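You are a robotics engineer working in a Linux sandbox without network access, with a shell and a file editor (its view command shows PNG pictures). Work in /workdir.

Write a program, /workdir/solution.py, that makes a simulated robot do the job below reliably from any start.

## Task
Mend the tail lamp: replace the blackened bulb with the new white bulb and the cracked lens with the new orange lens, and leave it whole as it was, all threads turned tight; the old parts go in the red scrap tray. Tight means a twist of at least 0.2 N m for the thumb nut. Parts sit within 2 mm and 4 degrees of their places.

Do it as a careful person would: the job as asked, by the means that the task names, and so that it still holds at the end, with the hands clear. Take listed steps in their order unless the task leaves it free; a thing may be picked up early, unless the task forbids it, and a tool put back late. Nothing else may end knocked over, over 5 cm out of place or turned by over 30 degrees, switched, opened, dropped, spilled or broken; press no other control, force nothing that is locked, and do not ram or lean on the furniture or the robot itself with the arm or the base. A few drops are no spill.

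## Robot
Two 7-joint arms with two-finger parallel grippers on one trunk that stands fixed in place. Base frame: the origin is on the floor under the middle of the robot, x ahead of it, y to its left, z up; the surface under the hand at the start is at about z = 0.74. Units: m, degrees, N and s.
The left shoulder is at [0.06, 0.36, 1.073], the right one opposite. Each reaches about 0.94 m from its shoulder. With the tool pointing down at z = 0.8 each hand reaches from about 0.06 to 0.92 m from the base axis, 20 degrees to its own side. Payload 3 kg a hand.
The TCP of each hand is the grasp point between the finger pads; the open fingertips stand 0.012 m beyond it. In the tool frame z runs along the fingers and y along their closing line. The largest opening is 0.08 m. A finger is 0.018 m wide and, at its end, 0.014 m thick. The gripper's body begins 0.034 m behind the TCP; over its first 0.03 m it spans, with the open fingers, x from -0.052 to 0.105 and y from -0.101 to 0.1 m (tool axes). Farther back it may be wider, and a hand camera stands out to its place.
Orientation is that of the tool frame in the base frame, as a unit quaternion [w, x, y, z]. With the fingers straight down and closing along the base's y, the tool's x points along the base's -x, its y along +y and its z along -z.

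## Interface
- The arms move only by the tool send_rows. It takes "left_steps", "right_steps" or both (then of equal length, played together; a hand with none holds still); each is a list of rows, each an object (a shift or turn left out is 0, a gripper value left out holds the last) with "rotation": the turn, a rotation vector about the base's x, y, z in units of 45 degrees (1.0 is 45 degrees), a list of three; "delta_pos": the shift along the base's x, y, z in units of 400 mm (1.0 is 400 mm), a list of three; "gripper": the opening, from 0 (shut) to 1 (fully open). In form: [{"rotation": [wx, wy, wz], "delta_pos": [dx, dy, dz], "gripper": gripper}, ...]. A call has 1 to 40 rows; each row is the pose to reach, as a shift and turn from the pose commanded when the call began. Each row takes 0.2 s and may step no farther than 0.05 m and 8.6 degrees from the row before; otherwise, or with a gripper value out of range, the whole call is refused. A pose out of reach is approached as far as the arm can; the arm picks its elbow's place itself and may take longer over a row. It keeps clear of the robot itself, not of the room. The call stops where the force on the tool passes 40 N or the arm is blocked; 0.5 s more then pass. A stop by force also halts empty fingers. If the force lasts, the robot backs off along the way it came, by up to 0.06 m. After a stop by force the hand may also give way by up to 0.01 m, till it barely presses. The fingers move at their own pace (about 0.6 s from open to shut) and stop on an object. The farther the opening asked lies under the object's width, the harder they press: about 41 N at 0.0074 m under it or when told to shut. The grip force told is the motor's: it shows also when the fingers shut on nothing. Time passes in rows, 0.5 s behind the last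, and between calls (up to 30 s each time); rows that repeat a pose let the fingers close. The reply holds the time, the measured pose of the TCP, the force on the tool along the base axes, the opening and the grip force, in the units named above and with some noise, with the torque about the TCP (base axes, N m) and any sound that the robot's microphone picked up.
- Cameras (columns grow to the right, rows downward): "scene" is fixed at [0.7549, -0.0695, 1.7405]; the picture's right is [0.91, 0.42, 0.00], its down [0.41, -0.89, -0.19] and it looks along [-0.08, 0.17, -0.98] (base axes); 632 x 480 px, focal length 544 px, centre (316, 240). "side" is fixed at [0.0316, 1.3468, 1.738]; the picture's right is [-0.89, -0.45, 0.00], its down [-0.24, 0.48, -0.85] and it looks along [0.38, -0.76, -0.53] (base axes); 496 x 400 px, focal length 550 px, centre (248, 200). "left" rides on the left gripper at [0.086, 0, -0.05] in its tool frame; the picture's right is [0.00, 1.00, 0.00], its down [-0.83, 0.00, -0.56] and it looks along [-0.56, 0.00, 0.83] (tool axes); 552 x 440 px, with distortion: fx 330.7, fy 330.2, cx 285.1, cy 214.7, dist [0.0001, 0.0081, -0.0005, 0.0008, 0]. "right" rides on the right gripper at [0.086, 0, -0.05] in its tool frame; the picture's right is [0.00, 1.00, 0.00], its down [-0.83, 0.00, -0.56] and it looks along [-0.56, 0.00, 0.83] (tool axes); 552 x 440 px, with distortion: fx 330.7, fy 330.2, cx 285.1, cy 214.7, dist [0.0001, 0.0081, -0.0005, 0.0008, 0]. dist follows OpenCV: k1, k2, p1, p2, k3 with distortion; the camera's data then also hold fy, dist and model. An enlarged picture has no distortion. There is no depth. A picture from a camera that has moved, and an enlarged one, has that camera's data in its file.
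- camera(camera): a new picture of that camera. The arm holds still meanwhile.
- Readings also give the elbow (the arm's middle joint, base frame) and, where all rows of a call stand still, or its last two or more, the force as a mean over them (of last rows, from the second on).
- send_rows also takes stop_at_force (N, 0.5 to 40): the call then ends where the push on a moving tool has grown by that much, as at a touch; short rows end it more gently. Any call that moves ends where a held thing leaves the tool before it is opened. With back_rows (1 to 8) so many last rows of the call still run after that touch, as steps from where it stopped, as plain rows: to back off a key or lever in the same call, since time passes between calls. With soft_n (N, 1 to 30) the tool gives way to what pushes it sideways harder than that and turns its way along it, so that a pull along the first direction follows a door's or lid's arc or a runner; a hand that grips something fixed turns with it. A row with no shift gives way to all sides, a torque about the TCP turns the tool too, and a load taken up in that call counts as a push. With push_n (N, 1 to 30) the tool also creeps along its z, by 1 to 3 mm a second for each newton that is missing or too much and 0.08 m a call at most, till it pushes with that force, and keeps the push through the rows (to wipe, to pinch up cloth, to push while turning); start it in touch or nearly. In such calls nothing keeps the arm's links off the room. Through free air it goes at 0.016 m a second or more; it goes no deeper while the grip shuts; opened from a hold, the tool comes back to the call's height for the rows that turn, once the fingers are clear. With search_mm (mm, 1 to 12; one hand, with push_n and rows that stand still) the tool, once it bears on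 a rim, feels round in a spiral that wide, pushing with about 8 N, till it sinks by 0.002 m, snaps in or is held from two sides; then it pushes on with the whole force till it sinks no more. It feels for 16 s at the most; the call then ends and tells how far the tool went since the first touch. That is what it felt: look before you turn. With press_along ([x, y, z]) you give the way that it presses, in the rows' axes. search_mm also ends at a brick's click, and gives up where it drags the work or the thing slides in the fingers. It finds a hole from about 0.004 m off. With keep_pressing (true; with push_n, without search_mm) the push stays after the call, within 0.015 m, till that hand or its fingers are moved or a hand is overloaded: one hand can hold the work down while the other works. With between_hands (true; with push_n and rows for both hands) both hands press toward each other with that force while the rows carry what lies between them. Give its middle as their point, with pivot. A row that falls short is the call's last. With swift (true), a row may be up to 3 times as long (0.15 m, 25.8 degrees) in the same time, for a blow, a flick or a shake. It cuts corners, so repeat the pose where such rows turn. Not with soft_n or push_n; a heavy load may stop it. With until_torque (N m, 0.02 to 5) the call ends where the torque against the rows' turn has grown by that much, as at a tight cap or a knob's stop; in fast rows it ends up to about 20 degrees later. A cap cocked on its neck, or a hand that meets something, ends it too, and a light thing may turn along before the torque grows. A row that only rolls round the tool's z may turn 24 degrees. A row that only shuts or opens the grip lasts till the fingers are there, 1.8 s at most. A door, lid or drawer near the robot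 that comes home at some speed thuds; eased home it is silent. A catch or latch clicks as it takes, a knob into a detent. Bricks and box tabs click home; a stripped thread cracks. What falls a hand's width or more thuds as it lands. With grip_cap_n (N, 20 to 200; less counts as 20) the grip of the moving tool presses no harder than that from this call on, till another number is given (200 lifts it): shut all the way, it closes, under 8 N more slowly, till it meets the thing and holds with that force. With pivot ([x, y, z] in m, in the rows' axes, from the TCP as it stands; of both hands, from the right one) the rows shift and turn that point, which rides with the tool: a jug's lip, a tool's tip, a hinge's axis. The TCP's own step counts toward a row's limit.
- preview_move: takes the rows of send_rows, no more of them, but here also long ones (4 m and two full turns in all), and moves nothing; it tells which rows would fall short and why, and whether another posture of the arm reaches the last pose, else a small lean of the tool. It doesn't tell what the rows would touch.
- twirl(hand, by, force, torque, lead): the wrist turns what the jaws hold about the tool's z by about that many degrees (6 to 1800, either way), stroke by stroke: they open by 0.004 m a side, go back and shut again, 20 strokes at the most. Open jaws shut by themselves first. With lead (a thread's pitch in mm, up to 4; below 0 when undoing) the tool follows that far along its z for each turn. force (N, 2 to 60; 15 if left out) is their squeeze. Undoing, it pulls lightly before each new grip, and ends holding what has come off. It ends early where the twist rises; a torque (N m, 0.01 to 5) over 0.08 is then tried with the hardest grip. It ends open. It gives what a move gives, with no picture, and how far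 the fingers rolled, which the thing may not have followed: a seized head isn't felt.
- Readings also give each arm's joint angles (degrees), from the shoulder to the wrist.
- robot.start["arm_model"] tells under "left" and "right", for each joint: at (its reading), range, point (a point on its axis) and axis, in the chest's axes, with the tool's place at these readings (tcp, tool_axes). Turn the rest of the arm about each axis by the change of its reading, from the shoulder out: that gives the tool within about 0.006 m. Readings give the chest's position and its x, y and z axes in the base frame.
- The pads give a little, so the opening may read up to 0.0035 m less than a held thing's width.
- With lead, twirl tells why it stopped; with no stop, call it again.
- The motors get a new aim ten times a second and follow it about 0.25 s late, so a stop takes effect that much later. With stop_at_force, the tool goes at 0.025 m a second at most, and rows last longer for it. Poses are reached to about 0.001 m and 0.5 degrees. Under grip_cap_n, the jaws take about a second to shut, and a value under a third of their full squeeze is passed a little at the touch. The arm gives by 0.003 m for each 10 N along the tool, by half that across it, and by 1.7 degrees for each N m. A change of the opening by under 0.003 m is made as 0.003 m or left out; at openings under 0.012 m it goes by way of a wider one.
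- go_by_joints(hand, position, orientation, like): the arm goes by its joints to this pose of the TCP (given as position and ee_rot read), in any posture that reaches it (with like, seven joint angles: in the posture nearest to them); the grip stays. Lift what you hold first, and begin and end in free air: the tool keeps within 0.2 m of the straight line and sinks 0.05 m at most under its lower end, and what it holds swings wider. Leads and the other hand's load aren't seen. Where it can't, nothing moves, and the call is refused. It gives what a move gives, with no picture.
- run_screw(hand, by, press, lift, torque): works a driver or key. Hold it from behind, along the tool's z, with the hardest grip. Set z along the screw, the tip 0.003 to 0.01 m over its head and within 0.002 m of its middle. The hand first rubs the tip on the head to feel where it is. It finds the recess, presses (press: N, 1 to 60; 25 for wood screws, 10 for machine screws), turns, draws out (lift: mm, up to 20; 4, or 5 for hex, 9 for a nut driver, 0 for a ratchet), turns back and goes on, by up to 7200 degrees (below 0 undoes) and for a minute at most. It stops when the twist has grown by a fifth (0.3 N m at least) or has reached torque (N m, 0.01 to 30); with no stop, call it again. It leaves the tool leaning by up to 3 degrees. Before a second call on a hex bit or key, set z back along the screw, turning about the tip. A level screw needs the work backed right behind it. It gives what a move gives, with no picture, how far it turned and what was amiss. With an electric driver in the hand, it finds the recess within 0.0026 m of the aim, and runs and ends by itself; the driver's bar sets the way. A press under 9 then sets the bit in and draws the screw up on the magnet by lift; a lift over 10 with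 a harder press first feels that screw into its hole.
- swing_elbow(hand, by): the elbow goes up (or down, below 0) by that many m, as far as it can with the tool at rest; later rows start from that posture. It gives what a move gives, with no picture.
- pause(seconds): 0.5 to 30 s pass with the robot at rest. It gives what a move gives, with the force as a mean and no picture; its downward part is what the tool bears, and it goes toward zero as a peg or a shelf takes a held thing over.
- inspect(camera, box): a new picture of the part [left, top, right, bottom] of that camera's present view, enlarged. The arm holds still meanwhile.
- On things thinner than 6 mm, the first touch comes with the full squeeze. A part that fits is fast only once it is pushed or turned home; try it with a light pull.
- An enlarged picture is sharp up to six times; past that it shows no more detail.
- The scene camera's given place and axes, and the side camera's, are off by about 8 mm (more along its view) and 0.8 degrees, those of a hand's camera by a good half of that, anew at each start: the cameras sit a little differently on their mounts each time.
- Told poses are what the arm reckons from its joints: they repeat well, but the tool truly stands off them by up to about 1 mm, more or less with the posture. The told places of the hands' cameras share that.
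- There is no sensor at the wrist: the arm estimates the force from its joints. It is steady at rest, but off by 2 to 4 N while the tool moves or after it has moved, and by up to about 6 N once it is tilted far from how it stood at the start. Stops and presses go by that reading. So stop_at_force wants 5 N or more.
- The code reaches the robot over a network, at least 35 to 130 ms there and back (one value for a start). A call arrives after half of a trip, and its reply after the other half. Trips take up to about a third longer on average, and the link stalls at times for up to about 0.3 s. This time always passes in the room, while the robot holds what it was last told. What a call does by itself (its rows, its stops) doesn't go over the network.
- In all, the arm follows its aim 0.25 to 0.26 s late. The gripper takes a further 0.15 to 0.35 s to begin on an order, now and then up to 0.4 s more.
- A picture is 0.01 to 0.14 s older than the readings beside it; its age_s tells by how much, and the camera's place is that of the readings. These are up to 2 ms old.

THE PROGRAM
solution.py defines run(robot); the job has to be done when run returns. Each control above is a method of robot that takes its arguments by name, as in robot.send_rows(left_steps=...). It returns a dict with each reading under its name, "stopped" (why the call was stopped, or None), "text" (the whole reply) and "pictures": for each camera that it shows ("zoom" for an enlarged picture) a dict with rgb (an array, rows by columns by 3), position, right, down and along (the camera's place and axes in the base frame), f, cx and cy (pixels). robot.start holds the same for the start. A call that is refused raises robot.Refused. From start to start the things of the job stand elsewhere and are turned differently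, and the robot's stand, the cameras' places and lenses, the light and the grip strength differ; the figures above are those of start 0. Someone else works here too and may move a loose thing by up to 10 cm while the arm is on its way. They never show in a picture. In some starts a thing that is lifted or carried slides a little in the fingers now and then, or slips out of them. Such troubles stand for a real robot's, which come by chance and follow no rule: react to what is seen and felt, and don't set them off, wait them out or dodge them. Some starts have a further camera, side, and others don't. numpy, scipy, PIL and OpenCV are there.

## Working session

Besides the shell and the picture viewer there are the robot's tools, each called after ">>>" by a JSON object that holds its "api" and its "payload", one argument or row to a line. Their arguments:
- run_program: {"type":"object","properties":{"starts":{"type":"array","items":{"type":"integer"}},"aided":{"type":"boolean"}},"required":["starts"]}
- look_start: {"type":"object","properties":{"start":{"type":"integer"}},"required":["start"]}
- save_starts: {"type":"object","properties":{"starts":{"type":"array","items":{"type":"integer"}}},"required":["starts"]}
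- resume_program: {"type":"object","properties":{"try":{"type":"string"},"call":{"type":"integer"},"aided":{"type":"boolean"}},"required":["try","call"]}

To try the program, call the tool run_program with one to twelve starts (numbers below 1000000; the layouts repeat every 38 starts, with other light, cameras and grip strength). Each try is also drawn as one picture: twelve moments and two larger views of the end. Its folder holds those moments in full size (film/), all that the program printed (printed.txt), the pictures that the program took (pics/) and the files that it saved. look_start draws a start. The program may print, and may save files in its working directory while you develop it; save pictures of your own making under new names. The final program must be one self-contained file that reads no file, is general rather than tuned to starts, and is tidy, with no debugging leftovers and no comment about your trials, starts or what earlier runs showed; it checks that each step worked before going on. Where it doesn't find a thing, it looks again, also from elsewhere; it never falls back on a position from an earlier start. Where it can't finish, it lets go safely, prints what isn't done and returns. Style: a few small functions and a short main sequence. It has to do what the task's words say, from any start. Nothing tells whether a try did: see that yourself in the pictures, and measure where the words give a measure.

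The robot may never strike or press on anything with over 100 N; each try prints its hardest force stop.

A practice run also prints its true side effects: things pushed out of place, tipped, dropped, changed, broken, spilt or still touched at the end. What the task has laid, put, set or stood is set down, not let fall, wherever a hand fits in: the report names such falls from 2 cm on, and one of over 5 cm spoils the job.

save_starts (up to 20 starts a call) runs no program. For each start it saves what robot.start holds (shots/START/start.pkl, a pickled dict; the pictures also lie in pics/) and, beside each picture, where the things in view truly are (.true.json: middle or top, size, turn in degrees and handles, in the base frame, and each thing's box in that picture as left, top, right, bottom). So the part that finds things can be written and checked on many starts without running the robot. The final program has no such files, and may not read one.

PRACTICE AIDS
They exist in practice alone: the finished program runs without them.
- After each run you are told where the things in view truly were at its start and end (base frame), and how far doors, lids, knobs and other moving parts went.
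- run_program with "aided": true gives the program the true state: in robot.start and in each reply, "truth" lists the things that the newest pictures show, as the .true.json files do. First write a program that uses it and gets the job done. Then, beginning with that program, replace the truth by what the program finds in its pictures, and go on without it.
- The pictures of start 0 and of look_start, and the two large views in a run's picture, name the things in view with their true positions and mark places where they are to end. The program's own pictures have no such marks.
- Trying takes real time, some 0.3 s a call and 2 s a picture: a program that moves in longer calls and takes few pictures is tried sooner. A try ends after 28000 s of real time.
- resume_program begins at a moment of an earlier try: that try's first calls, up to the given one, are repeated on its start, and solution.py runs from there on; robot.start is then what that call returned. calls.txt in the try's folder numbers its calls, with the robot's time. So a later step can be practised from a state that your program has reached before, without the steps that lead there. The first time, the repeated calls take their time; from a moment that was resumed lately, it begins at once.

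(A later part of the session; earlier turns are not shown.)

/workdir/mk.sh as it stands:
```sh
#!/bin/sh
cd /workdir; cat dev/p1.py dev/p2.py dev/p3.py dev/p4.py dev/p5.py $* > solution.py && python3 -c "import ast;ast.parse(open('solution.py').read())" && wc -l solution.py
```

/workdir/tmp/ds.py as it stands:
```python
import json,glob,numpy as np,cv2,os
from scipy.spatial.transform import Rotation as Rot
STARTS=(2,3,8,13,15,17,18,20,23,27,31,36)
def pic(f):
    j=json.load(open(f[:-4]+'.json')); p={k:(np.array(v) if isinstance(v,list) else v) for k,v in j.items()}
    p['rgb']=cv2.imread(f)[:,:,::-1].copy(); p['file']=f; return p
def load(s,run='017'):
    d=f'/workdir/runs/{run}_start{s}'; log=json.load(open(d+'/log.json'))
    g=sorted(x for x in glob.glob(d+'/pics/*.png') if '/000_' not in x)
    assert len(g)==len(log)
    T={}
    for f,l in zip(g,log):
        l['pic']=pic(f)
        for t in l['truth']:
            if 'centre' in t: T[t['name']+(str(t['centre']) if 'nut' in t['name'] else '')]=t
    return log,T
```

```bash
cd /workdir && cat dev/p4.py
```

```text
# ---------------------------------------------------------------- the bench

SURVEY = {"left": [(0.58, 0.45, -20), (0.68, 0.33, -10), (0.56, 0.12, -22)],
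          "right": [(0.62, -0.08, -10), (0.58, -0.35, -20)]}
LOW = 0.045
TIP_FROM, TIP_TO = 25.0, -55.0


def ranked(yaws, lean, costs):
    """Stances with their costs, the first yaw being the best."""
    return {(yaw, lean): costs + 0.01 * rank for rank, yaw in enumerate(yaws)}


class Bench:
    """What is known of the things on the table, and how the hands find, take and lay them."""

    def __init__(self, robot):
        readings = dict(robot.start)
        self.hands = self.left, self.right = Hand(robot, "left", readings), Hand(robot, "right", readings)
        self.left.other, self.right.other = self.right, self.left
        self.room, self.reserved = Room(), False
        self.lamp = self.lamp_home = self.work_place = None
        self.tray = Part("scrap tray", [TRAY])
        self.nuts = [Part("thumb nut", [NUT], 0.0242, 0.0145, (x, 0, BEZEL_TOP), "lamp") for x in (-STUD, STUD)]
        self.nuts[0].twin, self.nuts[1].twin = self.nuts[::-1]
        self.bezel = Part("bezel", [BEZEL], 0.0565, 0.0138, (0, 0, FACE), "lamp")
        self.old_lens = Part("cracked lens", lens_shapes("tan"), 0.0438, 0.025, (SOCKET, 0, LENS_SEAT), "lamp")
        self.new_lens = Part("new lens", lens_shapes("orange"), 0.0438, 0.025, (SOCKET, 0, LENS_SEAT))
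        self.old_bulb = Part("blackened bulb", bulb_shapes("dark"), 0.024, 0.006, (SOCKET, 0, 0.037), "lamp")
        self.new_bulb = Part("new bulb", bulb_shapes("pale"), 0.024, 0.006, (SOCKET, 0, 0.037))
        self.parts = [*self.nuts, self.bezel, self.old_lens, self.new_lens, self.old_bulb, self.new_bulb]

    def nearer_hand(self, point):
        return self.right if apart(point, self.right.shoulder) < apart(point, self.left.shoulder) + 0.05 else self.left

    def on_lamp(self, x, y=0.0, z=0.0):
        return placed(np.array([x, y, z]), self.lamp)

    def seat_of(self, part):
        return pose_at(self.on_lamp(*part.seat), self.lamp[3])

    def lamp_solids(self):
        """The lamp as it should look now, its round parts first."""
        closed = self.bezel.place == "lamp"
        dome = [(0.023, BEZEL_TOP) if closed else (0.022, FACE)] + [(r, z + LENS_SEAT) for r, z in LENS_DOME]
        lenses = [0, -SOCKET] + [SOCKET] * ("lamp" in (self.old_lens.place, self.new_lens.place))
        solids = [(lathe(dome, x), 3) for x in lenses]
        for nut in self.nuts:
            stud = lathe([(0.0028, BEZEL_TOP if closed else FACE), (0.0028, 0.052)], nut.seat[0])
            solids.append((NUT.solids[0][0] + nut.seat if nut.place == "lamp" else stud, 3))
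        if closed:
            solids.append((BEZEL.solids[0][0] + FACE * UP, 1))
        else:
            solids += [(ring(0.0268, FACE, x), 1) for x in (SOCKET, 0, -SOCKET)]
            if len(lenses) == 2 and "lamp" in (self.old_bulb.place, self.new_bulb.place):
                solids.append((GLOBE + self.new_bulb.seat, 3))
        return solids + [(slab(0.248, 0.064, 0.01, FACE), 0)]

    def heights(self, *ignored):
        """The height of everything on the table but the ignored things, grown by a margin."""
        room = self.room
        things = [(part, part.outline(), part.shape.points[:, 2].max() + part.shape.rest)
                  for part in [self.tray, *self.parts] if part.pose is not None and part.place in ("table", "tray")]
        things += [] if self.lamp is None else [("lamp", placed(LAMP_FOOT, self.lamp), LENS_TOP)]
        known = np.any([room.under(points, 0.012) for _, points, _ in things], 0) if things else np.False_
        heights = np.maximum(LOW * (room.past_edge(0.005) & ~room.bare & ~known), room.leaflet(known))
        for thing, points, height in things:
            if thing not in ignored:
                heights[room.under(points)] = max(height, 0.02)
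                if thing is self.tray:
                    heights[room.under(placed(frame(0.14, 0.1, 0), thing.pose))] = 0.0
        return ndimage.maximum_filter(heights, 3)

    # ------------------------------------------------------------ getting about

    def travel(self, hand, point, yaw, lean=0.0, opening=None):
        """Goes to a pose or just above it, rising only as far as what lies on the way demands."""
        hand.other.retire()
        if hand.askew > 70 and hand.load is None:
            hand.retire()
        points = np.vstack([hand_points(max(hand.opening, opening or 0)), *hand.load_solids(1.0)])
        heights = np.maximum(ndimage.maximum_filter(self.heights(), 5), LOW - 0.008)
        way = hand.way(point, yaw, lean, 0.03)
        lifts = [self.room.depths(heights, attitude(*row[3:]).apply(points) + row[:3]).max() + 0.011 for row in way]
        high = way + np.outer(ndimage.maximum_filter1d(np.maximum(lifts, 0), 3), [0, 0, 1, 0, 0])
        hand.follow(subdivided(np.vstack([way[0], high]), 0.045), opening)

    def cramp(self, hand, tcps, stance, points, heights):
        """How ill a stance suits each of these places: by reach, by what it would hit and by what is near."""
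        body = tcps[:, None] + attitude(*stance).apply(points)
        return (0.3 * hand.strain(tcps, *stance) + 20 * self.room.overlap(heights, body)
                + 0.15 * np.tanh(4 * self.room.overlap(ndimage.maximum_filter(heights, 9), body)))

    def plan(self, hand, spots, stances, opening, heights):
        """Of these spots and stances, with their costs, the pair that is in reach and leaves the hand most room."""
        points = np.vstack([hand_points(opening), *(solid[::3] for solid in hand.load_solids(1.0))])
        choices = [(spots + hand.over_spot(attitude(*stance)), stance, cost) for stance, cost in stances.items()]
        totals = np.array([cost + self.cramp(hand, tcps, stance, points, heights) for tcps, stance, cost in choices])
        if not (totals < 4).any():
            raise Trouble(f"the {hand.name} hand finds no room or doesn't reach")
        choice, spot = np.unravel_index(totals.argmin(), totals.shape)
        return choices[choice][0][spot], *choices[choice][1]

    # ------------------------------------------------------------ looking

    def look(self, hand):
        view = View(hand, hand.picture())
        self.room.note([view])
        return view

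    def look_round(self):
        views = []
        for hand in self.hands:
            for x, y, lean in SURVEY[hand.name]:
                self.travel(hand, np.array([x, y, 1.12]), 0.0, lean, 0.08)
                views.append(self.look(hand))
        return views

    def look_down(self, hand, point, yaw, height=0.92):
        self.travel(hand, hand.within_reach(at(point[:3] - 0.055 * unit(yaw), height)), yaw, opening=0.08)
        return self.look(hand)

    def find_lamp(self, views, near=None):
        pose = find(views, LAMP, near, 0.16)
        if pose is None:
            raise Trouble("the lamp isn't to be seen")
        self.lamp = fit(views, self.lamp_solids(), pose, [0.008, 0.008, 0, 4, 0, 0])[0]

    def track(self, view):
        """Refines the lamp's pose; tells whether it was where it had been."""
        pose, _, matched = fit([view], self.lamp_solids(), self.lamp, [0.003, 0.003, 0, 1.5, 0, 0])
        if matched > 0.55:
            self.lamp = pose
        return matched > 0.55

    def see_lamp(self, hand):
        for wide in (False, True, True):
            view = self.look_down(hand, self.lamp, hand.along(self.lamp))
            if self.track(view):
                return view
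            try:
                self.find_lamp(*((self.look_round(), None) if wide else ([view], self.lamp)))
            except Trouble:
                continue
        raise Trouble("the lamp doesn't look as it should")

    def calibrate(self, hand, others):
        """Finds how the hand's camera truly sits, from four sides of the lamp."""
        point = hand.within_reach(at(self.lamp, 0.92), 0.74)
        point[0] = min(point[0], 0.74)
        views = []
        for angle in (80, 0, -82, -164):
            self.travel(hand, point, hand.bearing(point) + angle * hand.side, opening=0.08)
            views.append(View(hand, hand.picture()))
        solids, mount_slack = self.lamp_solids(), [0.004] * 3 + [0.5] * 3
        pose, hand.mount, _ = fit(views, solids[:5], self.lamp, [0.008, 0.008, 0, 3, 0, 0], mount_slack,
                                  (24, 20, 16, 12, 8, 5, 3))
        pose, hand.mount, matched = fit(views + [view for view in others if view.hand is hand], solids, pose,
                                        [0.005, 0.005, 0, 3, 0, 0], mount_slack)
        if matched < 0.65:
            hand.mount = np.zeros(6)
            raise Trouble(f"the {hand.name} camera's pictures don't agree")
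        self.lamp = pose
        return views

    def look_near(self, hand, part):
        """Looks for a part round the place where it was last; returns the picture that shows it, or None."""
        for angle in (0, -80 * hand.side):
            view = self.look_down(hand, part.pose, hand.bearing(part.pose) + angle, 0.95)
            if measure([view], part, part.pose, 0.02) or measure([view], part, part.pose, 0.2):
                return view
        return None

    def locate(self, hand, part):
        """Finds a part on the table: near its last place, or else from all over."""
        if part.pose is not None and (view := self.look_near(hand, part)):
            return view
        for far_view in self.look_round():
            if measure([far_view], part) and (view := self.look_near(hand, part)):
                return view
        raise Trouble(f"the {part.name} isn't to be seen")

    def in_tray(self, part):
        """Looks into the tray for a part, and notes where it lies there."""
        tray, looks = self.tray, Shape(part.shape.round_marks[:1], [], least=0.6, rest=min(part.shape.rest, 0.02))
        spot = find([self.locate(self.nearer_hand(tray.pose), tray)], looks, tray.pose, 0.09, TABLE + TRAY_FLOOR)
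        if spot is None or (abs(turn(-tray.pose[3]).apply(spot[:3] - tray.pose[:3]))[:2] > [0.08, 0.06]).any():
            return False
        part.place, part.pose = "tray", spot
        return True

    def search_lamp(self, part):
        """Looks from two sides for a part that has fallen on the lamp."""
        hand, shape, lowest = self.left, part.shapes[0], self.seat_of(part)[2]
        views = [self.look_down(hand, part.pose, hand.along(self.lamp) + angle, 0.9) for angle in (-50, 50)]
        (colour, marks), steps = shape.round_marks[0], 0.008 * np.arange(-4, 5)
        spots, best = at(part.pose, lowest) + grid(steps, steps, [0.0, 0.01, 0.02]), 0.25
        for spot in spots[share(views, colour, spots[:, None] + marks) > 0.4]:
            pose, _, matched = fit(views, shape.solids, pose_at(spot, self.lamp[3]), [0.004] * 3 + [2 * bool(shape.period), 3, 3])
            score = matched * share(views, colour, placed(marks, pose)) * (pose[2] > lowest - 0.005)
            if score > best:
                best, part.shape, part.place, part.pose = score, shape, "astray", pose_at(at(pose, max(pose[2], lowest)), pose[3])

    def observe(self, hand, part):
        """A close look at a part; tells whether it lies where it was thought to."""
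        if part.place in ("astray", "tray"):
            return True
        view, before = self.look(hand), part.pose
        if part.place == "lamp":
            if not self.track(view):
                self.see_lamp(hand)
            part.pose = self.seat_of(part)
        elif not (measure([view], part, before, 0.015) or measure([view], part, before)):
            self.locate(hand, part)
            return False
        return in_place(part.pose, before, 0.006, 8 if part.shape.period else 360)

    # ------------------------------------------------------------ taking and laying

    def grips(self, hand, part):
        """The stances in which a part may be gripped, with their costs; a lying bulb isn't gripped askew."""
        work, outward = hand.along(self.lamp), hand.bearing(part.pose) + 180
        if part.place in ("lamp", "astray"):
            return {(hand.along(part.pose), 0.0): 0.0}
        if part is self.bezel:
            return {(part.pose[3], 0.0): 0.0, (part.pose[3] + 180, 0.0): 0.0}
        ahead = part.pose[3] if part.lying else work
        stances = {(ahead, TIP_FROM): -0.4} if part.lying else {}
        for angle in range(-180, 180, 10):
            askew, aside = abs(wrap(2 * angle)) / 2, wrap(ahead + angle - outward) * hand.side
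            cost = 0.002 * askew + 2 * (30 < askew < 80) if part.lying else 0.0006 * abs(angle)
            for lean in (0, 15, 26, 36, 45, 54) if -25 < aside < 65 else (0,):
                stances[ahead + angle, -lean] = cost + 0.1 * (lean > 0) + 0.004 * lean
        return stances

    def reach_for(self, hand, part, stances=None, above=0.0):
        """Brings the open fingers round a part, following it if it has been moved; returns the stance."""
        if part.place == "lamp":
            part.pose = self.seat_of(part)
        opening = min(0.078, part.width + 0.018)
        for _ in range(4):
            heights = self.heights(part, "lamp" if part.place in ("lamp", "astray") else None)
            point, yaw, lean = self.plan(hand, part.pose[None, :3] + (part.grip + above) * UP,
                                         stances or self.grips(hand, part), opening, heights)
            if part.lying and abs(np.sin(np.radians(yaw - part.pose[3]))) > 0.2:
                opening = 0.075
            self.travel(hand, point + 0.05 * UP, yaw, lean * (lean != TIP_FROM), opening)
            turned = yaw - part.pose[3]
            if self.observe(hand, part) and apart(hand.pos, point) < 0.01:
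                point = part.pose[:3] + (part.grip + above) * UP
                yaw = part.pose[3] + turned if part.shape.period else yaw
                self.lower(hand, point, yaw, lean, part.name)
                return yaw, lean
        raise Trouble(f"the {part.name} doesn't stay in one place")

    @staticmethod
    def lower(hand, point, yaw, lean, name):
        hand.settle(at(point, hand.pos[2]), yaw, lean)
        if hand.go(point + 0.002 * UP, yaw, lean, step=0.01, stop_at_force=8):
            raise Trouble(f"the hand met something on its way to the {name}")
        if np.linalg.norm(hand.pos - point) > 0.006:
            raise Trouble(f"the hand doesn't reach the {name}")
        hand.go(point, yaw, lean)

    def pick(self, hand, part):
        stance, place = self.reach_for(hand, part), part.place
        try:
            hand.clasp(part.name, part.width, 200 if part is self.bezel else 28, 0.022 if len(part.shapes) > 1 else 0.003)
        except Trouble:
            part.lose(part.pose)
            raise
        hand.carry(part, stance)
        if place != "table" and hand.shift(0.02 * UP, 0.004, stop_at_force=8)["stopped"]:
            hand.load, part.place = None, place
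            raise Trouble(f"the {part.name} doesn't come off")
        hand.shift(0.025 * UP)

    def set_down(self, hand, spots, stances, heights):
        part = hand.load
        point, yaw, lean = self.plan(hand, spots, stances, min(0.08, hand.opening + 0.016), heights)
        self.travel(hand, point + 0.02 * UP, yaw, lean)
        if not hand.go(point + 0.008 * UP, yaw, lean, step=0.01, stop_at_force=6):
            hand.touch_down(0.02)
        if hand.pos[2] > point[2] + 0.014:
            self.room.bare &= ~self.room.under(point[None], 0.04)
            raise Trouble(f"something is in the way of the {part.name}")
        part.pose = pose_at(at(hand.pos + hand.rot.apply(hand.hang), spots[0, 2] + part.shape.rest),
                            part.pose[3] + yaw - hand.load_stance[0])
        part.place = "table"
        hand.let_go()
        hand.back_off()

    def park(self, hand):
        """Lays the load on a free spot near by; a lying bulb is stood up, or else laid so that it can be."""
        part, (held_yaw, lean) = hand.load, hand.load_stance
        heights = np.maximum(self.heights(), LOW * self.reserved)
        spots, costs = self.free_spots(hand, heights, 0.11 if len(part.shapes) > 1 else 0.0)
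        yaws = (held_yaw if lean else hand.along(self.lamp)) + np.array([0, 25, -25, 50, -50, 80])
        stances, tipping = ranked(yaws, lean, costs), part.lying and lean == TIP_FROM
        if tipping:
            stances = ranked(range(-15, -200, -30), TIP_TO, costs)
        elif part.lying:
            stances = {(held_yaw + angle, lean): costs + 0.0006 * abs(angle) + self.cramp(
                hand, spots + 0.015 * UP, (part.pose[3] + angle, TIP_FROM), hand_points(0.06), heights)
                for angle in range(-180, 180, 30)}
        elif part is self.bezel:
            heights = np.maximum(heights, 0.02 * ~self.room.past_edge(0.01))
        self.set_down(hand, spots, stances, heights)
        if tipping:
            part.shape, part.pose[2] = part.shapes[0], TABLE + part.shapes[0].rest

    def free_spots(self, hand, heights, elbow_room):
        """Bare spots in easy reach, and their costs: near the hand and with so much room round them is best."""
        room = self.room
        reach = np.linalg.norm((room.cells - hand.shoulder)[..., :2], axis=2)
        costs = (0.5 * np.linalg.norm((room.cells - hand.pos)[..., :2], axis=2) + np.maximum(reach - 0.64, 0)
                 + 3 * np.maximum(elbow_room - room.CELL * ndimage.distance_transform_edt(heights == 0), 0))
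        inside = (ndimage.minimum_filter(room.bare, 11) & (reach > 0.36) & (reach < 0.73))[::3, ::3]
        return room.cells[::3, ::3][inside], costs[::3, ::3][inside]

    def fetch(self, part):
        """Takes a part upright in the left hand; what lies far off or on its side is first set down well."""
        for _ in range(4):
            self.pick(self.left, part)
            if not part.lying and self.left.load_stance[1] == 0:
                return
            self.park(self.left)
        raise Trouble(f"the {part.name} can't be taken upright")

    def offer(self, part, entry):
        """Lowers a part toward its seat till it touches; returns where the TCP stands once it is seated."""
        hand = self.left
        self.see_lamp(hand)
        self.fetch(part)
        yaw = hand.along(self.lamp)
        aside = 0.08 * (part is self.bezel) * unit(yaw - 90)
        self.travel(hand, self.on_lamp(*part.seat) + aside - attitude(yaw).apply(hand.hang) + 0.03 * UP, yaw)
        picture, lamp = hand.picture(), self.lamp
        skew = hand.check_hold(picture)
        if not self.track(View(hand, picture)):
            raise Trouble("the lamp has been moved")
        if aside.any() and in_place(self.lamp, lamp, 0.004, 2):
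            self.lamp = lamp
        yaw = hand.along(self.lamp) - skew
        point = self.on_lamp(*part.seat) - attitude(yaw).apply(hand.hang)
        self.travel(hand, point + 0.03 * UP, yaw)
        hand.settle(at(point, hand.pos[2]), yaw)
        if not hand.go(point + (entry + 0.005) * UP, yaw, step=0.01, stop_at_force=6):
            hand.settle(point + (entry + 0.005) * UP, yaw)
            hand.touch_down(entry + 0.009)
        return point

    def feel_in(self, part, entry):
        """Offers a round part, and feels for its way in if it bears on a rim; returns how far over its seat it is."""
        hand, point = self.left, self.offer(part, entry)
        if hand.pos[2] - point[2] > entry - 0.0035:
            hand.send([(np.zeros(3), np.zeros(3), None)] * 3, push_n=8, search_mm=4)
        return hand.pos[2] - point[2]

    def release(self, part):
        part.place, part.shape = "lamp", part.shapes[0]
        self.left.let_go()
        self.left.back_off()

    def feel_seated(self, part):
        """Touches the top of a part in the lamp, to be sure that it is there and all the way down."""
        hand, seat = self.left, self.seat_of(part)
        top = at(seat, placed(part.shape.points, seat)[:, 2].max() + FINGERTIP)
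        hand.grip(0.0, grip_cap_n=20)
        hand.settle(at(top, hand.pos[2]), hand.along(self.lamp))
        hand.go(top + 0.016 * UP, hand.along(self.lamp))
        hand.touch_down(0.024)
        over = hand.pos[2] - top[2]
        hand.shift(0.03 * UP)
        if over < -0.005:
            part.lose(seat)
        if not -0.005 < over < 0.0022:
            raise Trouble(f"the {part.name} doesn't sit in its place")

    def free_hands(self):
        """A load is laid down, anything else is let go."""
        for hand in reversed(self.hands):
            if hand.load is None:
                hand.let_go()
            if hand.pos[2] < 0.87:
                hand.back_off()
        for hand in self.hands:
            if hand.load:
                self.park(hand)

    def retrieve(self, part):
        """Looks for a fallen part in the tray, on the table and on the lamp; from there it is taken down."""
        part.lose(part.pose)
        if apart(part.pose, self.tray.pose) < 0.15 and self.in_tray(part):
            return
        with suppress(Trouble):
            self.locate(self.nearer_hand(part.pose), part)
        if part.place == "lost" and apart(part.pose, self.lamp) < 0.16:
            self.search_lamp(part)
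        if part.place == "lost":
            raise Trouble(f"the {part.name} has fallen and isn't to be seen")
        if part.place == "astray":
            self.pick(self.left, part)
            self.park(self.left)

    def recover(self):
        self.free_hands()
        for part in self.parts:
            if part.place in ("lost", "astray"):
                self.retrieve(part)
```

```bash
cd /workdir && cat dev/p5.py dev/dbg.py dev/x3.py
```

```text
# ---------------------------------------------------------------- the steps

STROKE, STROKE_LEAD, THREAD = 80.0, 0.00022, 0.006
LAMP_GRIP = 0.0315


def survey(bench):
    views = bench.look_round()
    bench.find_lamp([view for view in views if view.hand is bench.left])
    for hand in reversed(bench.hands):
        views += bench.calibrate(hand, views)
    bench.room.note(views, afresh=True)
    for hand, part in ((bench.right, bench.tray), (bench.left, bench.new_lens), (bench.left, bench.new_bulb)):
        if not any(measure([view for view in views if view.hand is seer], part) for seer in (hand, hand.other)):
            bench.locate(hand, part)


def work_pose(bench):
    """The nearest pose of the lamp, by a free way, at which both hands can work on it."""
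    room, lamp = bench.room, bench.lamp
    heights = np.maximum(bench.heights("lamp", bench.new_lens, bench.new_bulb), LOW * ~room.past_edge(0.01))
    heights[room.under(placed(LAMP_FOOT, lamp), 0.008)] = 0.0
    roomy, leaflet = ndimage.maximum_filter(heights, 7), ndimage.distance_transform_edt(heights < 0.06) * room.CELL
    shifts = grid(0.015 * np.arange(-18, 9), 0.015 * np.arange(-16, 17), [0.0])
    best, goal = 3.0, None
    for yaw in [lamp[3], *range(-114, -65, 8)]:
        turned, centres = wrap(yaw - lamp[3]), lamp[:3] + shifts
        moved = np.linalg.norm(shifts, axis=1) + 0.001 * abs(turned)
        costs = moved + 0.03 * (moved > 0) + 2 * (abs(wrap(yaw + 90)) > 27)
        for stage in np.linspace(0.125, 1, 8):
            foot = lamp[:3] + stage * shifts[:, None] + turn(lamp[3] + stage * turned).apply(LAMP_FOOT)
            costs += 20 * room.overlap(heights, foot)
        costs += 0.3 * room.overlap(roomy, foot) * (moved > 0)
        for x in (-STUD, STUD):
            nuts = centres + x * unit(yaw) + 0.05 * UP
            costs += bench.left.strain(nuts, yaw) + 10 * np.maximum(0.135 - leaflet[room.index(nuts)], 0)
        costs += 0.5 * bench.right.strain(centres + SOCKET * unit(yaw) + 0.05 * UP, yaw + 180)
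        if costs.min() < best:
            best, goal = costs.min(), pose_at(centres[costs.argmin()], yaw)
    if goal is None:
        raise Trouble("there is no room to work on the lamp")
    return goal


def slide_lamp(bench, goal):
    """Takes the lamp by its sides and slides it over the table."""
    hand, offsets = bench.left, np.array([0.0, -0.03, 0.03, -0.06, 0.06, -0.085])
    bench.see_lamp(hand)
    yaw, grips = hand.along(bench.lamp), grid(offsets, [0.0], [LAMP_GRIP])
    end_yaw, heights = yaw + wrap(goal[3] - bench.lamp[3]), bench.heights("lamp")
    at_end = placed(grips, goal)[:, None] + attitude(end_yaw).apply(hand_points(0.08))
    costs = abs(offsets) + 0.3 * hand.strain(placed(grips, goal), end_yaw) + 10 * bench.room.overlap(heights, at_end)
    point, _, _ = bench.plan(hand, placed(grips, bench.lamp), {(yaw, 0.0): costs}, 0.08, heights)
    grip = turn(-bench.lamp[3]).apply(point - bench.lamp[:3])
    bench.travel(hand, point + 0.06 * UP, yaw, opening=0.08)
    if not bench.track(bench.look(hand)):
        raise Trouble("the lamp has been moved")
    bench.lower(hand, placed(grip, bench.lamp), hand.along(bench.lamp), 0.0, "lamp")
    hand.clasp("lamp", 0.064, 200, 0.005)
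    hand.go(placed(grip, goal), end_yaw, step=0.005, stop_at_force=18)
    bench.lamp = pose_at(hand.pos - turn(goal[3] + hand.stance[0] - end_yaw).apply(grip), goal[3] + hand.stance[0] - end_yaw)
    bench.lamp[2] = TABLE
    hand.let_go()
    hand.back_off(0.06)
    bench.see_lamp(hand)
    if not in_place(bench.lamp, goal):
        raise Trouble("the lamp didn't slide all the way")


def swept(bench, goal, margin):
    return bench.room.under(np.vstack([placed(LAMP_FOOT, pose) for pose in (bench.lamp, goal)]), margin)


def draw_lamp_near(bench):
    goal = work_pose(bench)
    if not in_place(bench.lamp, goal):
        bench.lamp_home = bench.lamp.copy() if bench.lamp_home is None else bench.lamp_home
        bench.reserved = swept(bench, goal, 0.025)
        for part in (bench.new_lens, bench.new_bulb):
            if part.place == "table" and bench.reserved[bench.room.index(part.outline())].any():
                bench.pick(bench.left, part)
                bench.park(bench.left)
        slide_lamp(bench, goal)
    bench.reserved, bench.work_place = False, bench.lamp.copy()


def strokes(hand, count, way, shut=0.021):
    """Turns a nut by short strokes, which keep the fingers off the lens beside it; way 1 undoes it."""
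    rows = []
    for done in range(count):
        before, after = (way * STROKE_LEAD * k * UP for k in (done, done + 1))
        turns = [way * angle * UP for angle in np.linspace(0, STROKE, 5)]
        rows += [(before, turns[0], shut)] + [(after, spin, shut) for spin in turns[1:]]
        rows += [(after, spin, 0.032) for spin in reversed(turns)]
    hand.send(rows, grip_cap_n=200)


def unscrew(bench, nut):
    hand = bench.left
    if nut.place != "lamp":
        return
    bench.see_lamp(hand)
    yaw, _ = bench.reach_for(hand, nut)
    hand.grip(0.032)
    hand.settle(nut.pose[:3] + nut.grip * UP, yaw - STROKE / 2)
    strokes(hand, 4, 1, shut=0.017)
    for _ in range(7):
        strokes(hand, 4, 1)
    for _ in range(6):
        point = nut.pose[:3] + (nut.grip + THREAD) * UP
        hand.settle(point, yaw)
        hand.clasp(nut.name, nut.width, 28)
        before = hand.push
        hand.shift(0.004 * UP, 0.002, hold=2)
        if hand.pos[2] > point[2] + 0.003 and hand.push > before - 4:
            nut.pose[2] += THREAD + hand.pos[2] - point[2]
            hand.carry(nut, (yaw, 0.0))
            hand.shift(0.02 * UP, 0.01)
            return bench.park(hand)
        hand.go(point, yaw)
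        hand.grip(0.032)
        hand.settle(point, yaw - STROKE / 2)
        strokes(hand, 4, 1)
    raise Trouble("the thumb nut doesn't come off")


def take_off_bezel(bench):
    if bench.bezel.place == "lamp":
        bench.see_lamp(bench.left)
        bench.pick(bench.left, bench.bezel)
        bench.park(bench.left)


def scrap(bench, part):
    tray, hand = bench.tray, bench.nearer_hand(bench.tray.pose)
    if part.place == "tray":
        return
    bench.locate(hand, tray)
    if part.place == "lamp":
        bench.see_lamp(hand)
    elif apart(part.pose, hand.shoulder) > 0.8:
        bench.pick(hand.other, part)
        bench.park(hand.other)
    bench.pick(hand, part)
    offsets = grid(np.linspace(-0.045, 0.045, 13), np.linspace(-0.024, 0.024, 7), [TRAY_FLOOR])
    costs = abs(abs(offsets[:, 0]) - 0.035)
    stances = {(hand.bearing(tray.pose), lean): costs + 0.03 + 0.001 * lean for lean in (10, 18)}
    stances.update(ranked(tray.pose[3] + np.array([0, 180, 90, -90]), hand.load_stance[1], costs))
    bench.set_down(hand, placed(offsets, tray.pose), stances, bench.heights())
    if not bench.in_tray(part):
        part.lose(part.pose)
        raise Trouble(f"the {part.name} isn't in the tray")


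def loosen_bulb(bench):
    """The left hand pulls the old bulb out of its catch while the right hand holds the lamp down."""
    left, right, bulb = bench.left, bench.right, bench.old_bulb
    if left.askew > 30:
        left.retire()
    view = bench.see_lamp(left)
    if share([view], "dark", placed(disc(0.009, 0.0) + bulb.seat, bench.lamp)) < 0.4:
        raise Trouble("the bulb under the cracked lens isn't the blackened one")
    yaw, lean = bench.reach_for(left, bulb, {(bench.lamp[3], 22.0): 0.0}, above=0.002)
    left.clasp(bulb.name, bulb.width, 35)
    start = left.pos
    right.go(bench.on_lamp(0.14, 0, 0.17), yaw + 180, 22, opening=0.0, grip_cap_n=30)
    right.go(bench.on_lamp(0.003, 0, LENS_TOP + 0.026), yaw + 180, 22, step=0.02, stop_at_force=10)
    if not right.touch_down(0.02) or abs(right.pos[2] - TABLE - LENS_TOP - 0.0145) > 0.004:
        raise Trouble("the right hand doesn't rest on the lamp")
    right.press(24, 0.003)
    before = left.push
    for _ in range(8):
        heard = left.shift(0.002 * UP, hold=1).get("heard")
        free = bool(heard) or (left.pos[2] > start[2] + 0.005 and left.push > before - 4)
        if free:
            break
    left.go(start + 0.003 * free * UP, yaw, lean)
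    left.let_go()
    right.shift(0.025 * UP, 0.008)
    right.go(bench.on_lamp(0.14, 0, 0.17), yaw + 180, 22)
    left.back_off()
    if not free:
        raise Trouble("the blackened bulb doesn't come out")


def fit_bulb(bench):
    hand, bulb = bench.left, bench.new_bulb
    point, yaw, hand.heard = bench.offer(bulb, 0.016), hand.along(bench.lamp), ""
    for angle in (180, 0, 90, -90):
        if hand.pos[2] > point[2] + 0.005:
            hand.go(at(hand.pos, point[2] + 0.02), yaw)
            hand.settle(point + 0.002 * unit(yaw + angle) + 0.02 * UP, yaw)
            hand.touch_down(0.024)
    if hand.pos[2] > point[2] + 0.005:
        raise Trouble("the new bulb doesn't find its socket")
    hand.shift(hand.press(32, 0.0015) * 0.0004 * UP)
    if "snap" not in hand.heard:
        raise Trouble("the new bulb doesn't snap home")
    bench.release(bulb)


def fit_lens(bench):
    if bench.feel_in(bench.new_lens, 0.006) > 0.0025:
        raise Trouble("the new lens doesn't go into its seat")
    bench.release(bench.new_lens)
    bench.feel_seated(bench.new_lens)


def fit_bezel(bench):
    hand, point = bench.left, bench.offer(bench.bezel, 0.024)
    for _ in range(3):
        if hand.pos[2] > point[2] + 0.0025:
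            hand.wriggle(hand.along(bench.lamp))
            hand.touch_down(hand.pos[2] - point[2] + 0.004)
    if hand.pos[2] > point[2] + 0.0025:
        raise Trouble("the bezel doesn't go down over the studs")
    bench.release(bench.bezel)


def tighten(hand, point, yaw):
    """One slow stroke with the hardest grip; tells whether the twist rose at once."""
    hand.settle(point, yaw + STROKE / 2)
    hand.clasp("thumb nut", 0.0242, 200)
    rows = [(np.zeros(3), -angle * UP, None) for angle in np.linspace(5, STROKE, 16)]
    stopped = hand.send(rows, until_torque=0.36)["stopped"]
    turned = wrap(yaw + STROKE / 2 - hand.stance[0])
    hand.grip(0.032)
    return "torque" in (stopped or "") and turned < 30


def screw_on(bench, nut):
    hand = bench.left
    unscrew(bench, nut)
    if bench.feel_in(nut, 0.014) > THREAD + 0.003:
        raise Trouble("the thumb nut doesn't find its stud")
    nut.place, hand.load = "lamp", None
    point, yaw = at(hand.pos, TABLE + BEZEL_TOP + nut.grip), hand.along(bench.lamp)
    hand.grip(0.032)
    hand.settle(point + THREAD * UP, yaw + STROKE / 2)
    for _ in range(6):
        strokes(hand, 4, -1)
    tight = any(tighten(hand, point, yaw) and tighten(hand, point, yaw) for _ in range(16))
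    hand.settle(point, yaw)
    hand.back_off()
    bench.feel_seated(nut)
    if not tight:
        raise Trouble("the thumb nut doesn't get tight")


def put_lamp_back(bench):
    bench.work_place, home = None, bench.lamp_home
    if home is not None and not (swept(bench, home, 0.0) & bench.room.under(bench.tray.outline())).any():
        slide_lamp(bench, home)


def clear_hands(bench):
    bench.free_hands()
    for hand in bench.hands:
        hand.retire()


def attempt(bench, task, step, *arguments):
    """Does a step, starting it afresh after trouble; tells whether it got done."""
    for again in range(7):
        try:
            if step is not clear_hands:
                if again:
                    bench.recover()
                if bench.work_place is not None and not in_place(bench.lamp, bench.work_place, 0.03, 12):
                    draw_lamp_near(bench)
            step(bench, *arguments)
            return True
        except Exception as trouble:
            print(f"Trying to {task}: {trouble}")
    return False


def run(robot):
    bench = Bench(robot)
    steps = [("find the things", survey),
             ("bring the lamp within reach", draw_lamp_near),
             *(("undo a thumb nut", unscrew, nut) for nut in bench.nuts),
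             ("take off the bezel", take_off_bezel),
             ("scrap the cracked lens", scrap, bench.old_lens),
             ("loosen the blackened bulb", loosen_bulb),
             ("scrap the blackened bulb", scrap, bench.old_bulb),
             ("fit the new bulb", fit_bulb),
             ("fit the new lens", fit_lens),
             ("put the bezel back", fit_bezel),
             *(("screw a thumb nut tight", screw_on, nut) for nut in bench.nuts),
             ("put the lamp back", put_lamp_back)]
    while steps and attempt(bench, *steps[0]):
        steps.pop(0)
    attempt(bench, "clear the hands", clear_hands)
    print("Not done: " + "; ".join(step[0] for step in steps) if steps else "The tail lamp is mended.")


# ================================================================ development logging
import sys as _sys, time as _time, pickle as _pickle
np.set_printoptions(precision=4, suppress=True, linewidth=220)
_S = {'truth': {}, 'pic': 0, 'bench': None, 'n': 0}
def _t(): return '%6.1f' % _S['bench'].left.readings['time']
def _truth(reply):
    for t in reply.get('truth') or []:
        if 'centre' in t:
            k = t['name']
            if 'nut' in k:
                _S['truth'].setdefault('nuts', []); _S['truth']['nuts'] = [x for x in reply['truth'] if 'nut' in x['name'] and 'centre' in x]
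            else: _S['truth'][k] = t
_send = Hand.send
def send(self, rows, **o):
    who = _sys._getframe(1); names = []
    while who and len(names) < 4: names.append(who.f_code.co_name); who = who.f_back
    names = [n for n in names if n not in ('follow', 'send')][:3]
    try:
        r = _send(self, rows, **o); return r
    finally:
        r = self.readings
        st = (r.get('stopped') or '')
        if st or o or names[0] not in ('go', 'travel') or 'short' in r['text']:
            print(_t(), '#%d' % _S['n'], self.name[0], '<'.join(names), self.pos, np.round(self.stance, 1), 'F', r[self.name + '_force'], 'Tz', r[self.name + '_ft_torque'][2], 'w', self.opening, 'j3 %d' % r[self.name + '_joint angles'][2],
              st[:70], [l for l in r['text'].split('\n') if l.startswith(('heard', 'the left tool went')) or 'short' in l] or '')
Hand.send = send
_picture = Hand.picture
def picture(self):
    r = self.robot.camera(camera=self.name); _truth(r)
    _S.setdefault('log', []).append(dict(n=_S['n'], hand=self.name, pos=self.pos, quat=self.rot.as_quat(), w=self.opening, mount=self.mount.copy(), gain=self.gain, truth=r.get('truth'),
        lamp=_S['bench'].lamp, places=[(p.place, p.pose, p.lying) for p in _S['bench'].parts], load=None if self.load is None else (_S['bench'].parts.index(self.load), self.hang, self.load_turn.as_quat())))
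    _pickle.dump(_S['log'], open('log.pkl', 'wb'))
    if self.load is not None:
        ts = [t for t in r.get('truth') or [] if t['name'] == _TN.get(self.load.name, self.load.name) and 'centre' in t]
        if ts:
            t = min(ts, key=lambda t: np.linalg.norm(t['centre'] - self.pos))
            print(_t(), '   held', self.load.name, 'true offset', np.round(1000 * self.rot.inv().apply(t['centre'] - self.pos), 1), 'hang', np.round(self.hang * 1000, 1), 'yaw', t['yaw'], round(self.stance[0]), 'tilt', t['tilt'])
    return r['pictures'][self.name]
Hand.picture = picture
_fit = fit
def fit(views, solids, pose, slack, *a, **k):
    out = _fit(views, solids, pose, slack, *a, **k)
    fr = _sys._getframe(1)
    if fr.f_code.co_name in ('best_fit', 'search_lamp'): return out
    return _note(fr, pose, out, a)
_best = best_fit
def best_fit(views, solids, pose, slack):
    out = _best(views, solids, pose, slack); _note(_sys._getframe(1), pose, (out[0], None, out[1]), ()); return out
_TN = {'lamp': 'tail lamp body', 'new lens': 'orange lens', 'new bulb': 'white bulb', 'bezel': 'chrome bezel', 'scrap tray': 'red scrap tray'}
def _note(fr, pose, out, a):
    who = fr.f_code.co_name
    part = fr.f_locals.get('part'); name = part.name if part else 'lamp'
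    tn = {'lamp': 'tail lamp body', 'new lens': 'orange lens', 'new bulb': 'white bulb', 'bezel': 'chrome bezel', 'scrap tray': 'red scrap tray'}.get(name, name)
    t = _S['truth'].get(tn)
    if 'nut' in tn and _S['truth'].get('nuts'): t = min(_S['truth']['nuts'], key=lambda t: apart(t['centre'], out[0]))
    print(_t(), '#%d' % _S['n'], '   fit', who, name, out[0][:3], np.round(out[0][3:], 1), 'm %.2f' % out[2], 'moved', np.round((out[0] - pose)[:3] * 1000, 1),
          ('ERR', np.round((out[0][:2] - t['centre'][:2]) * 1000, 1).tolist(), t['centre'][2], t['yaw'], t['tilt']) if t else '', out[1] if a else '')
    return out
_init = Bench.__init__
class _Counted:
    def __init__(s, robot): s._r = robot; s.start = dict(robot.start); s.Refused = robot.Refused
    def __getattr__(s, k):
        f = getattr(s._r, k)
        def g(**o):
            _S['calls'] += 1; r = f(**o); _S['n'] = _S['calls']
            if k == 'go_by_joints': print(_t(), '#%d' % _S['n'], 'by joints', o['hand'], _S['bench'].left.readings[o['hand'] + '_joint angles'], '->', r[o['hand'] + '_joint angles'], r['stopped'])
            return r
        return g
_S['calls'] = 0
def init(self, robot):
    robot = _Counted(robot)
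    if 'resume' in _S:
        _S['calls'] = _S['resume_call']; robot.start = robot.pause(seconds=0.5)
    _init(self, robot); _S['bench'] = self
    if 'resume' in _S:
        s = _pickle.loads(_S['resume']); _S['skip'] = s['step']
        self.room.bare = np.unpackbits(s['room'])[:self.room.bare.size].reshape(self.room.SIZE).astype(bool); self.lamp, self.lamp_home = s['lamp'], s['home']; self.work_place = s['lamp'].copy() if s['step'] > 1 else None
        for p, (place, pose, lying) in zip(self.parts + [self.tray], s['parts']): p.place, p.pose, p.shape = place, pose, p.shapes[int(lying)]
        for h, (gain, mount) in zip(self.hands, s['hands']): h.gain, h.mount = gain, mount
Bench.__init__ = init
_attempt = attempt
def attempt(bench, task, step, *a):
    print('=====', _t(), '#%d' % _S['n'], step.__name__, [getattr(x, 'name', x) for x in a])
    n = _S['n'] = _S['calls']
    robots = [h.robot for h in bench.hands]
    state = dict(room=np.packbits(bench.room.bare), lamp=bench.lamp, home=bench.lamp_home, parts=[(p.place, p.pose, p.lying) for p in bench.parts + [bench.tray]],
                 hands=[(h.gain, h.mount) for h in bench.hands], step=_S.get('step', 0))
    _pickle.dump(state, open('state_%02d_%d.pkl' % (state['step'], n), 'wb'))
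    _S['step'] = state['step'] + 1
    if _S['step'] > _S.get('last', 99) + 1 and step.__name__ != 'clear_hands': return False
    if _S['step'] <= _S.get('skip', 0): return True
    return _attempt(bench, task, step, *a)
_print = print
def print(*a, **k):
    _print(*a, **k)
    if isinstance(a[0], str) and a[0].startswith('Trying') and not isinstance(_sys.exc_info()[1], Trouble):
        import traceback; _print('CRASH', traceback.format_exc())
_plan = Bench.plan
def plan(self, hand, spots, stances, opening, heights):
    im = np.uint8(np.clip(heights * 2500, 0, 255))[::-1, ::-1]
    try:
        r = _plan(self, hand, spots, stances, opening, heights); print(_t(), '   plan', _sys._getframe(1).f_code.co_name, r[0], round(r[1], 1), r[2]); return r
    except Trouble:
        cv2.imwrite('heights%d.png' % _S['n'], im); raise
Bench.plan = plan
_wp = work_pose
def work_pose(bench):
    cv2.imwrite('heights.png', np.uint8(np.clip(bench.heights() * 2500, 0, 255))[::-1, ::-1])
    g = _wp(bench); print('   work pose', bench.lamp, '->', g); return g

_DROP = {(0.53, 0.29, 1.02): 0.018, (0.46, 0.31, 0.99): 0.018, (0.56, 0.35, 1.01): 0.04, (0.55, 0.3, 1.01): 0.04}
_send2 = Hand.send
def send2(self, rows, **o):
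    r = _send2(self, rows, **o); b = _S['bench']
    if 'drop' not in _S:
        _S['drop'] = next((v for k, v in _DROP.items() if np.linalg.norm(np.array(k) - self.robot.start['left_position']) < 0.01), None); _S['dropped'] = set()
    if _S['drop'] and self.load is not None and (self.load, _S['step']) not in _S['dropped'] and _S['step'] > 2:
        p, seat = self.pos + self.rot.apply(self.hang), b.seat_of(self.load)
        if apart(p, seat) < 0.006 and p[2] - seat[2] > min(_S['drop'], 0.025 if _S['step'] > 8 or 'nut' in self.load.name else 1):
            _S['dropped'].add((self.load, _S['step'])); print('FORCED DROP', self.load.name, round(p[2] - seat[2], 3))
            _send2(self, [(np.zeros(3), np.zeros(3), self.opening + 0.005)] * 3); self.shift(0.03 * UP)
            lost, self.load = self.load, None; lost.lose(self.pos); raise Trouble('dropped on purpose')
    return r
Hand.send = send2
_sl = Bench.search_lamp
def search_lamp(self, part):
    _sl(self, part); tn = _TN.get(part.name, part.name); t = _S['truth'].get(tn) or min(_S['truth']['nuts'], key=lambda t: apart(t['centre'], part.pose))
    print('SEARCHED', part.name, part.place, part.pose[:4], 'seat', self.seat_of(part)[:3], 'true', t['centre'], t['yaw'], t['tilt'])
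Bench.search_lamp = search_lamp
```

```bash
cd /workdir && cat tmp/lg.sh res.sh; ls runs/027 runs/027/* | head -60; grep -nE "^Trying|FORCED|SEARCHED|CRASH|left the tool|^--- |^start|Not done|mended" runs/027/printed.txt | cut -c1-170 | head -120
```

```text
#!/bin/sh
# lg.sh RUN FROM TO : compact log between two patterns
sed -n "/$2/,/$3/p" /workdir/runs/$1/printed.txt | sed 's/  */ /g; s/stopped in row/STOP/; s/the force on the tool changed by as muc.*/touch/' | cut -c1-${4:-190}
#!/bin/sh
# res.sh RUN STEP [LAST]
cd /workdir; f=$(ls runs/$1/state_$(printf %02d $2)_*.pkl | tail -1); n=$(basename $f .pkl | cut -d_ -f3)
python3 -c "
print('_S[\"resume\"] =',repr(open('$f','rb').read())); print('_S[\"resume_call\"] =',$n); print('_S[\"last\"] =',${3:-99})" > tmp/res.py
./mk.sh dev/dbg.py tmp/res.py; echo "resume $1 at call $n"ls: cannot access 'runs/027': No such file or directory
ls: cannot access 'runs/027/*': No such file or directory
grep: runs/027/printed.txt: No such file or directory
```

```bash
cd /workdir && cat tmp/lv.py; cat tmp/t8.py; cat tmp/pl.py
```

```text
import sys,pickle,glob,json,types
sys.path.insert(0,'/workdir/tmp')
from off import mod,sheet
from ds import pic
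import numpy as np,cv2
from scipy.spatial.transform import Rotation as Rot
np.set_printoptions(precision=4,suppress=True,linewidth=200)
def M(): return mod('p1.py','p2.py','p3.py','p4.py','p5.py')
class R:
    start={'left_position':[0.5,0.3,0.95],'left_ee_rot':[0,0,1,0],'right_position':[0.4,-0.42,1.04],'right_ee_rot':[0,0,1,0],'left_gripper_width':0.04,'right_gripper_width':0.08}
def entries(run):
    d='/workdir/runs/'+run; log=pickle.load(open(d+'/log.pkl','rb'))
    g=sorted((x for x in glob.glob(d+'/pics/*.png') if '/000_' not in x),key=lambda f:int(f.split('/')[-1].split('_')[0]))
    g=g[-len(log):]
    assert len(g)==len(log),(len(g),len(log))
    for l,f in zip(log,g): l['file']=f
    return log
def bench(m,l,**k):
    b=m.Bench(R); h=b.left if l['hand']=='left' else b.right; n=h.name
    h.readings.update({n+'_position':l['pos'],n+'_ee_rot':np.roll(l['quat'],1),n+'_gripper_width':l['w']})
    h.mount,h.gain=l['mount'],l['gain']; b.lamp=l['lamp']
    for p,(place,pose,lying) in zip(b.parts,l['places']): p.place,p.pose,p.shape=place,pose,p.shapes[int(lying)]
    if l['load']: h.load,h.hang,h.load_turn=b.parts[l['load'][0]],l['load'][1],Rot.from_quat(l['load'][2])
    P=pic(l['file']); v=m.View(h,P,**k); v.rgb=P['rgb']
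    return b,h,v
def draw(m,v,solids,pose,im=None,col=(0,255,0),k=2):
    if im is None: im=cv2.resize(v.rgb,None,fx=k,fy=k,interpolation=cv2.INTER_CUBIC)
    pts,_=m.outline(v,solids,pose,v.hand.mount)
    for p in v.pixels(m.placed(pts,pose)): cv2.circle(im,tuple(np.int32(np.rint((p+0.5)*k-0.5))),1,col,-1)
    return im
def true(l,name):
    return [t for t in l['truth'] or [] if t['name']==name and 'centre' in t]
from lv import *
import itertools
m=M(); data=[]
for s in (2,15,17,18,27,8,36):
    for l in entries('024_start%d'%s):
        if l['hand']!='left' or l['pos'][2]>0.87 or not l['mount'].any(): continue
        ts=true(l,'white bulb')
        if not ts or ts[0]['tilt']>2: continue
        b,h,v=bench(m,l,see_load=True); p=b.new_bulb
        if h.load is p: data.append(('hand',v,np.r_[h.pos+h.rot.apply(h.hang),0,0,0],ts[0],[.002,.002,.004,0,2,2]))
        elif h.load is None and abs(h.stance[1])<3 and p.place=='table' and p.pose is not None and m.apart(p.pose,h.pos)<0.02 and m.apart(ts[0]['centre'],h.pos)<0.02 and not p.lying:
            data.append(('table',v,m.pose_at(m.at(ts[0]['centre'],0.771)),ts[0],[.004,.004,0,0,0,0]))
for R,c,rb,zb,zn in [(0.013,0,0.007,-0.031,-0.015),(0.013,0,0.0075,-0.031,-0.013),(0.013,0.001,0.0075,-0.031,-0.013),(0.013,0.001,0.0075,-0.030,-0.013),(0.013,0.001,0.0075,-0.029,-0.013),(0.013,0.001,0.0075,-0.028,-0.013),(0.0127,0.001,0.0075,-0.029,-0.013),(0.0133,0.001,0.0075,-0.029,-0.013),(0.013,0.001,0.0075,-0.029,-0.012),(0.013,0.001,0.0075,-0.029,-0.014),(0.013,0.0005,0.0075,-0.029,-0.013),(0.013,0.001,0.0073,-0.029,-0.013),(0.013,0.001,0.0077,-0.029,-0.013)]:
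    G=m.lathe([(R*np.cos(a),c+R*np.sin(a)) for a in np.linspace(-1.4,1.4,15)])
    S=[(np.vstack([G,m.ring(rb,zn)]),0),(m.lathe([(rb,zb),(rb,zn)]),0)]
    o={'hand':[],'table':[]}
    for k,v,pose,t,sl in data:
        f,_,ma=m.fit([v],S,pose,sl,reaches=(24,16,12,8,5,3,2,2) if k=='hand' else (12,8,5,3,2,2))
        e=v.tool.inv().apply(m.placed(np.array([0,0,-0.009]),f)-t['centre'])*1000
        o[k].append([*e,v.tool.inv().apply([*f[4:],0])[1],ma])
    print(R,c,rb,zb,zn,*('%s %s'%(k,np.mean(x,0).round(2)) for k,x in o.items()))
import sys,pickle,glob
src=''.join(open(f'dev/p{k}.py').read() for k in range(1,6))
exec(src)
np.set_printoptions(precision=4,suppress=True,linewidth=200)
class R:
    start={'left_position':[0.5,0.3,0.95],'left_ee_rot':[0,0,1,0],'right_position':[0.4,-0.42,1.04],'right_ee_rot':[0,0,1,0],'left_gripper_width':0.04,'right_gripper_width':0.08}
def load(run,step):
    b=Bench(R); s=pickle.load(open(glob.glob(f'runs/{run}/state_{step:02d}_*.pkl')[0],'rb'))
    b.room.bare=np.unpackbits(s['room'])[:b.room.bare.size].reshape(b.room.SIZE).astype(bool); b.lamp,b.lamp_home=s['lamp'],s['home']
    for p,(place,pose,lying) in zip(b.parts+[b.tray],s['parts']): p.place,p.pose,p.shape=place,pose,p.shapes[int(lying)]
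    return b
if __name__=='__main__':
    ims=[]
    for run in ('021_start35','021_start5','021_start13'):
        b=load(run,8); part=b.new_bulb; h=b.heights(part)
        print(run,part.pose)
        for pose in (part.pose, pose_at([0.63,0.355,0.753],-45),pose_at([0.495,0.205,0.753],-45)):
            yaw,lean=pose[3],25
            tcp=pose[:3]+0.006*UP; body=tcp+attitude(yaw,lean).apply(hand_points(0.042))
            roomy=ndimage.maximum_filter(h,9)
            print('  ',pose[:4],0.3*b.left.strain(tcp,yaw,lean),20*b.room.overlap(h,body),0.15*np.tanh(4*b.room.overlap(roomy,body)), body[:,2].min())
        ims.append(cv2.resize(np.uint8(np.clip(b.heights()*2500,0,255))[::-1,::-1],None,fx=2,fy=2,interpolation=0))
    cv2.imwrite('tmp/m.png',np.hstack(ims))
```

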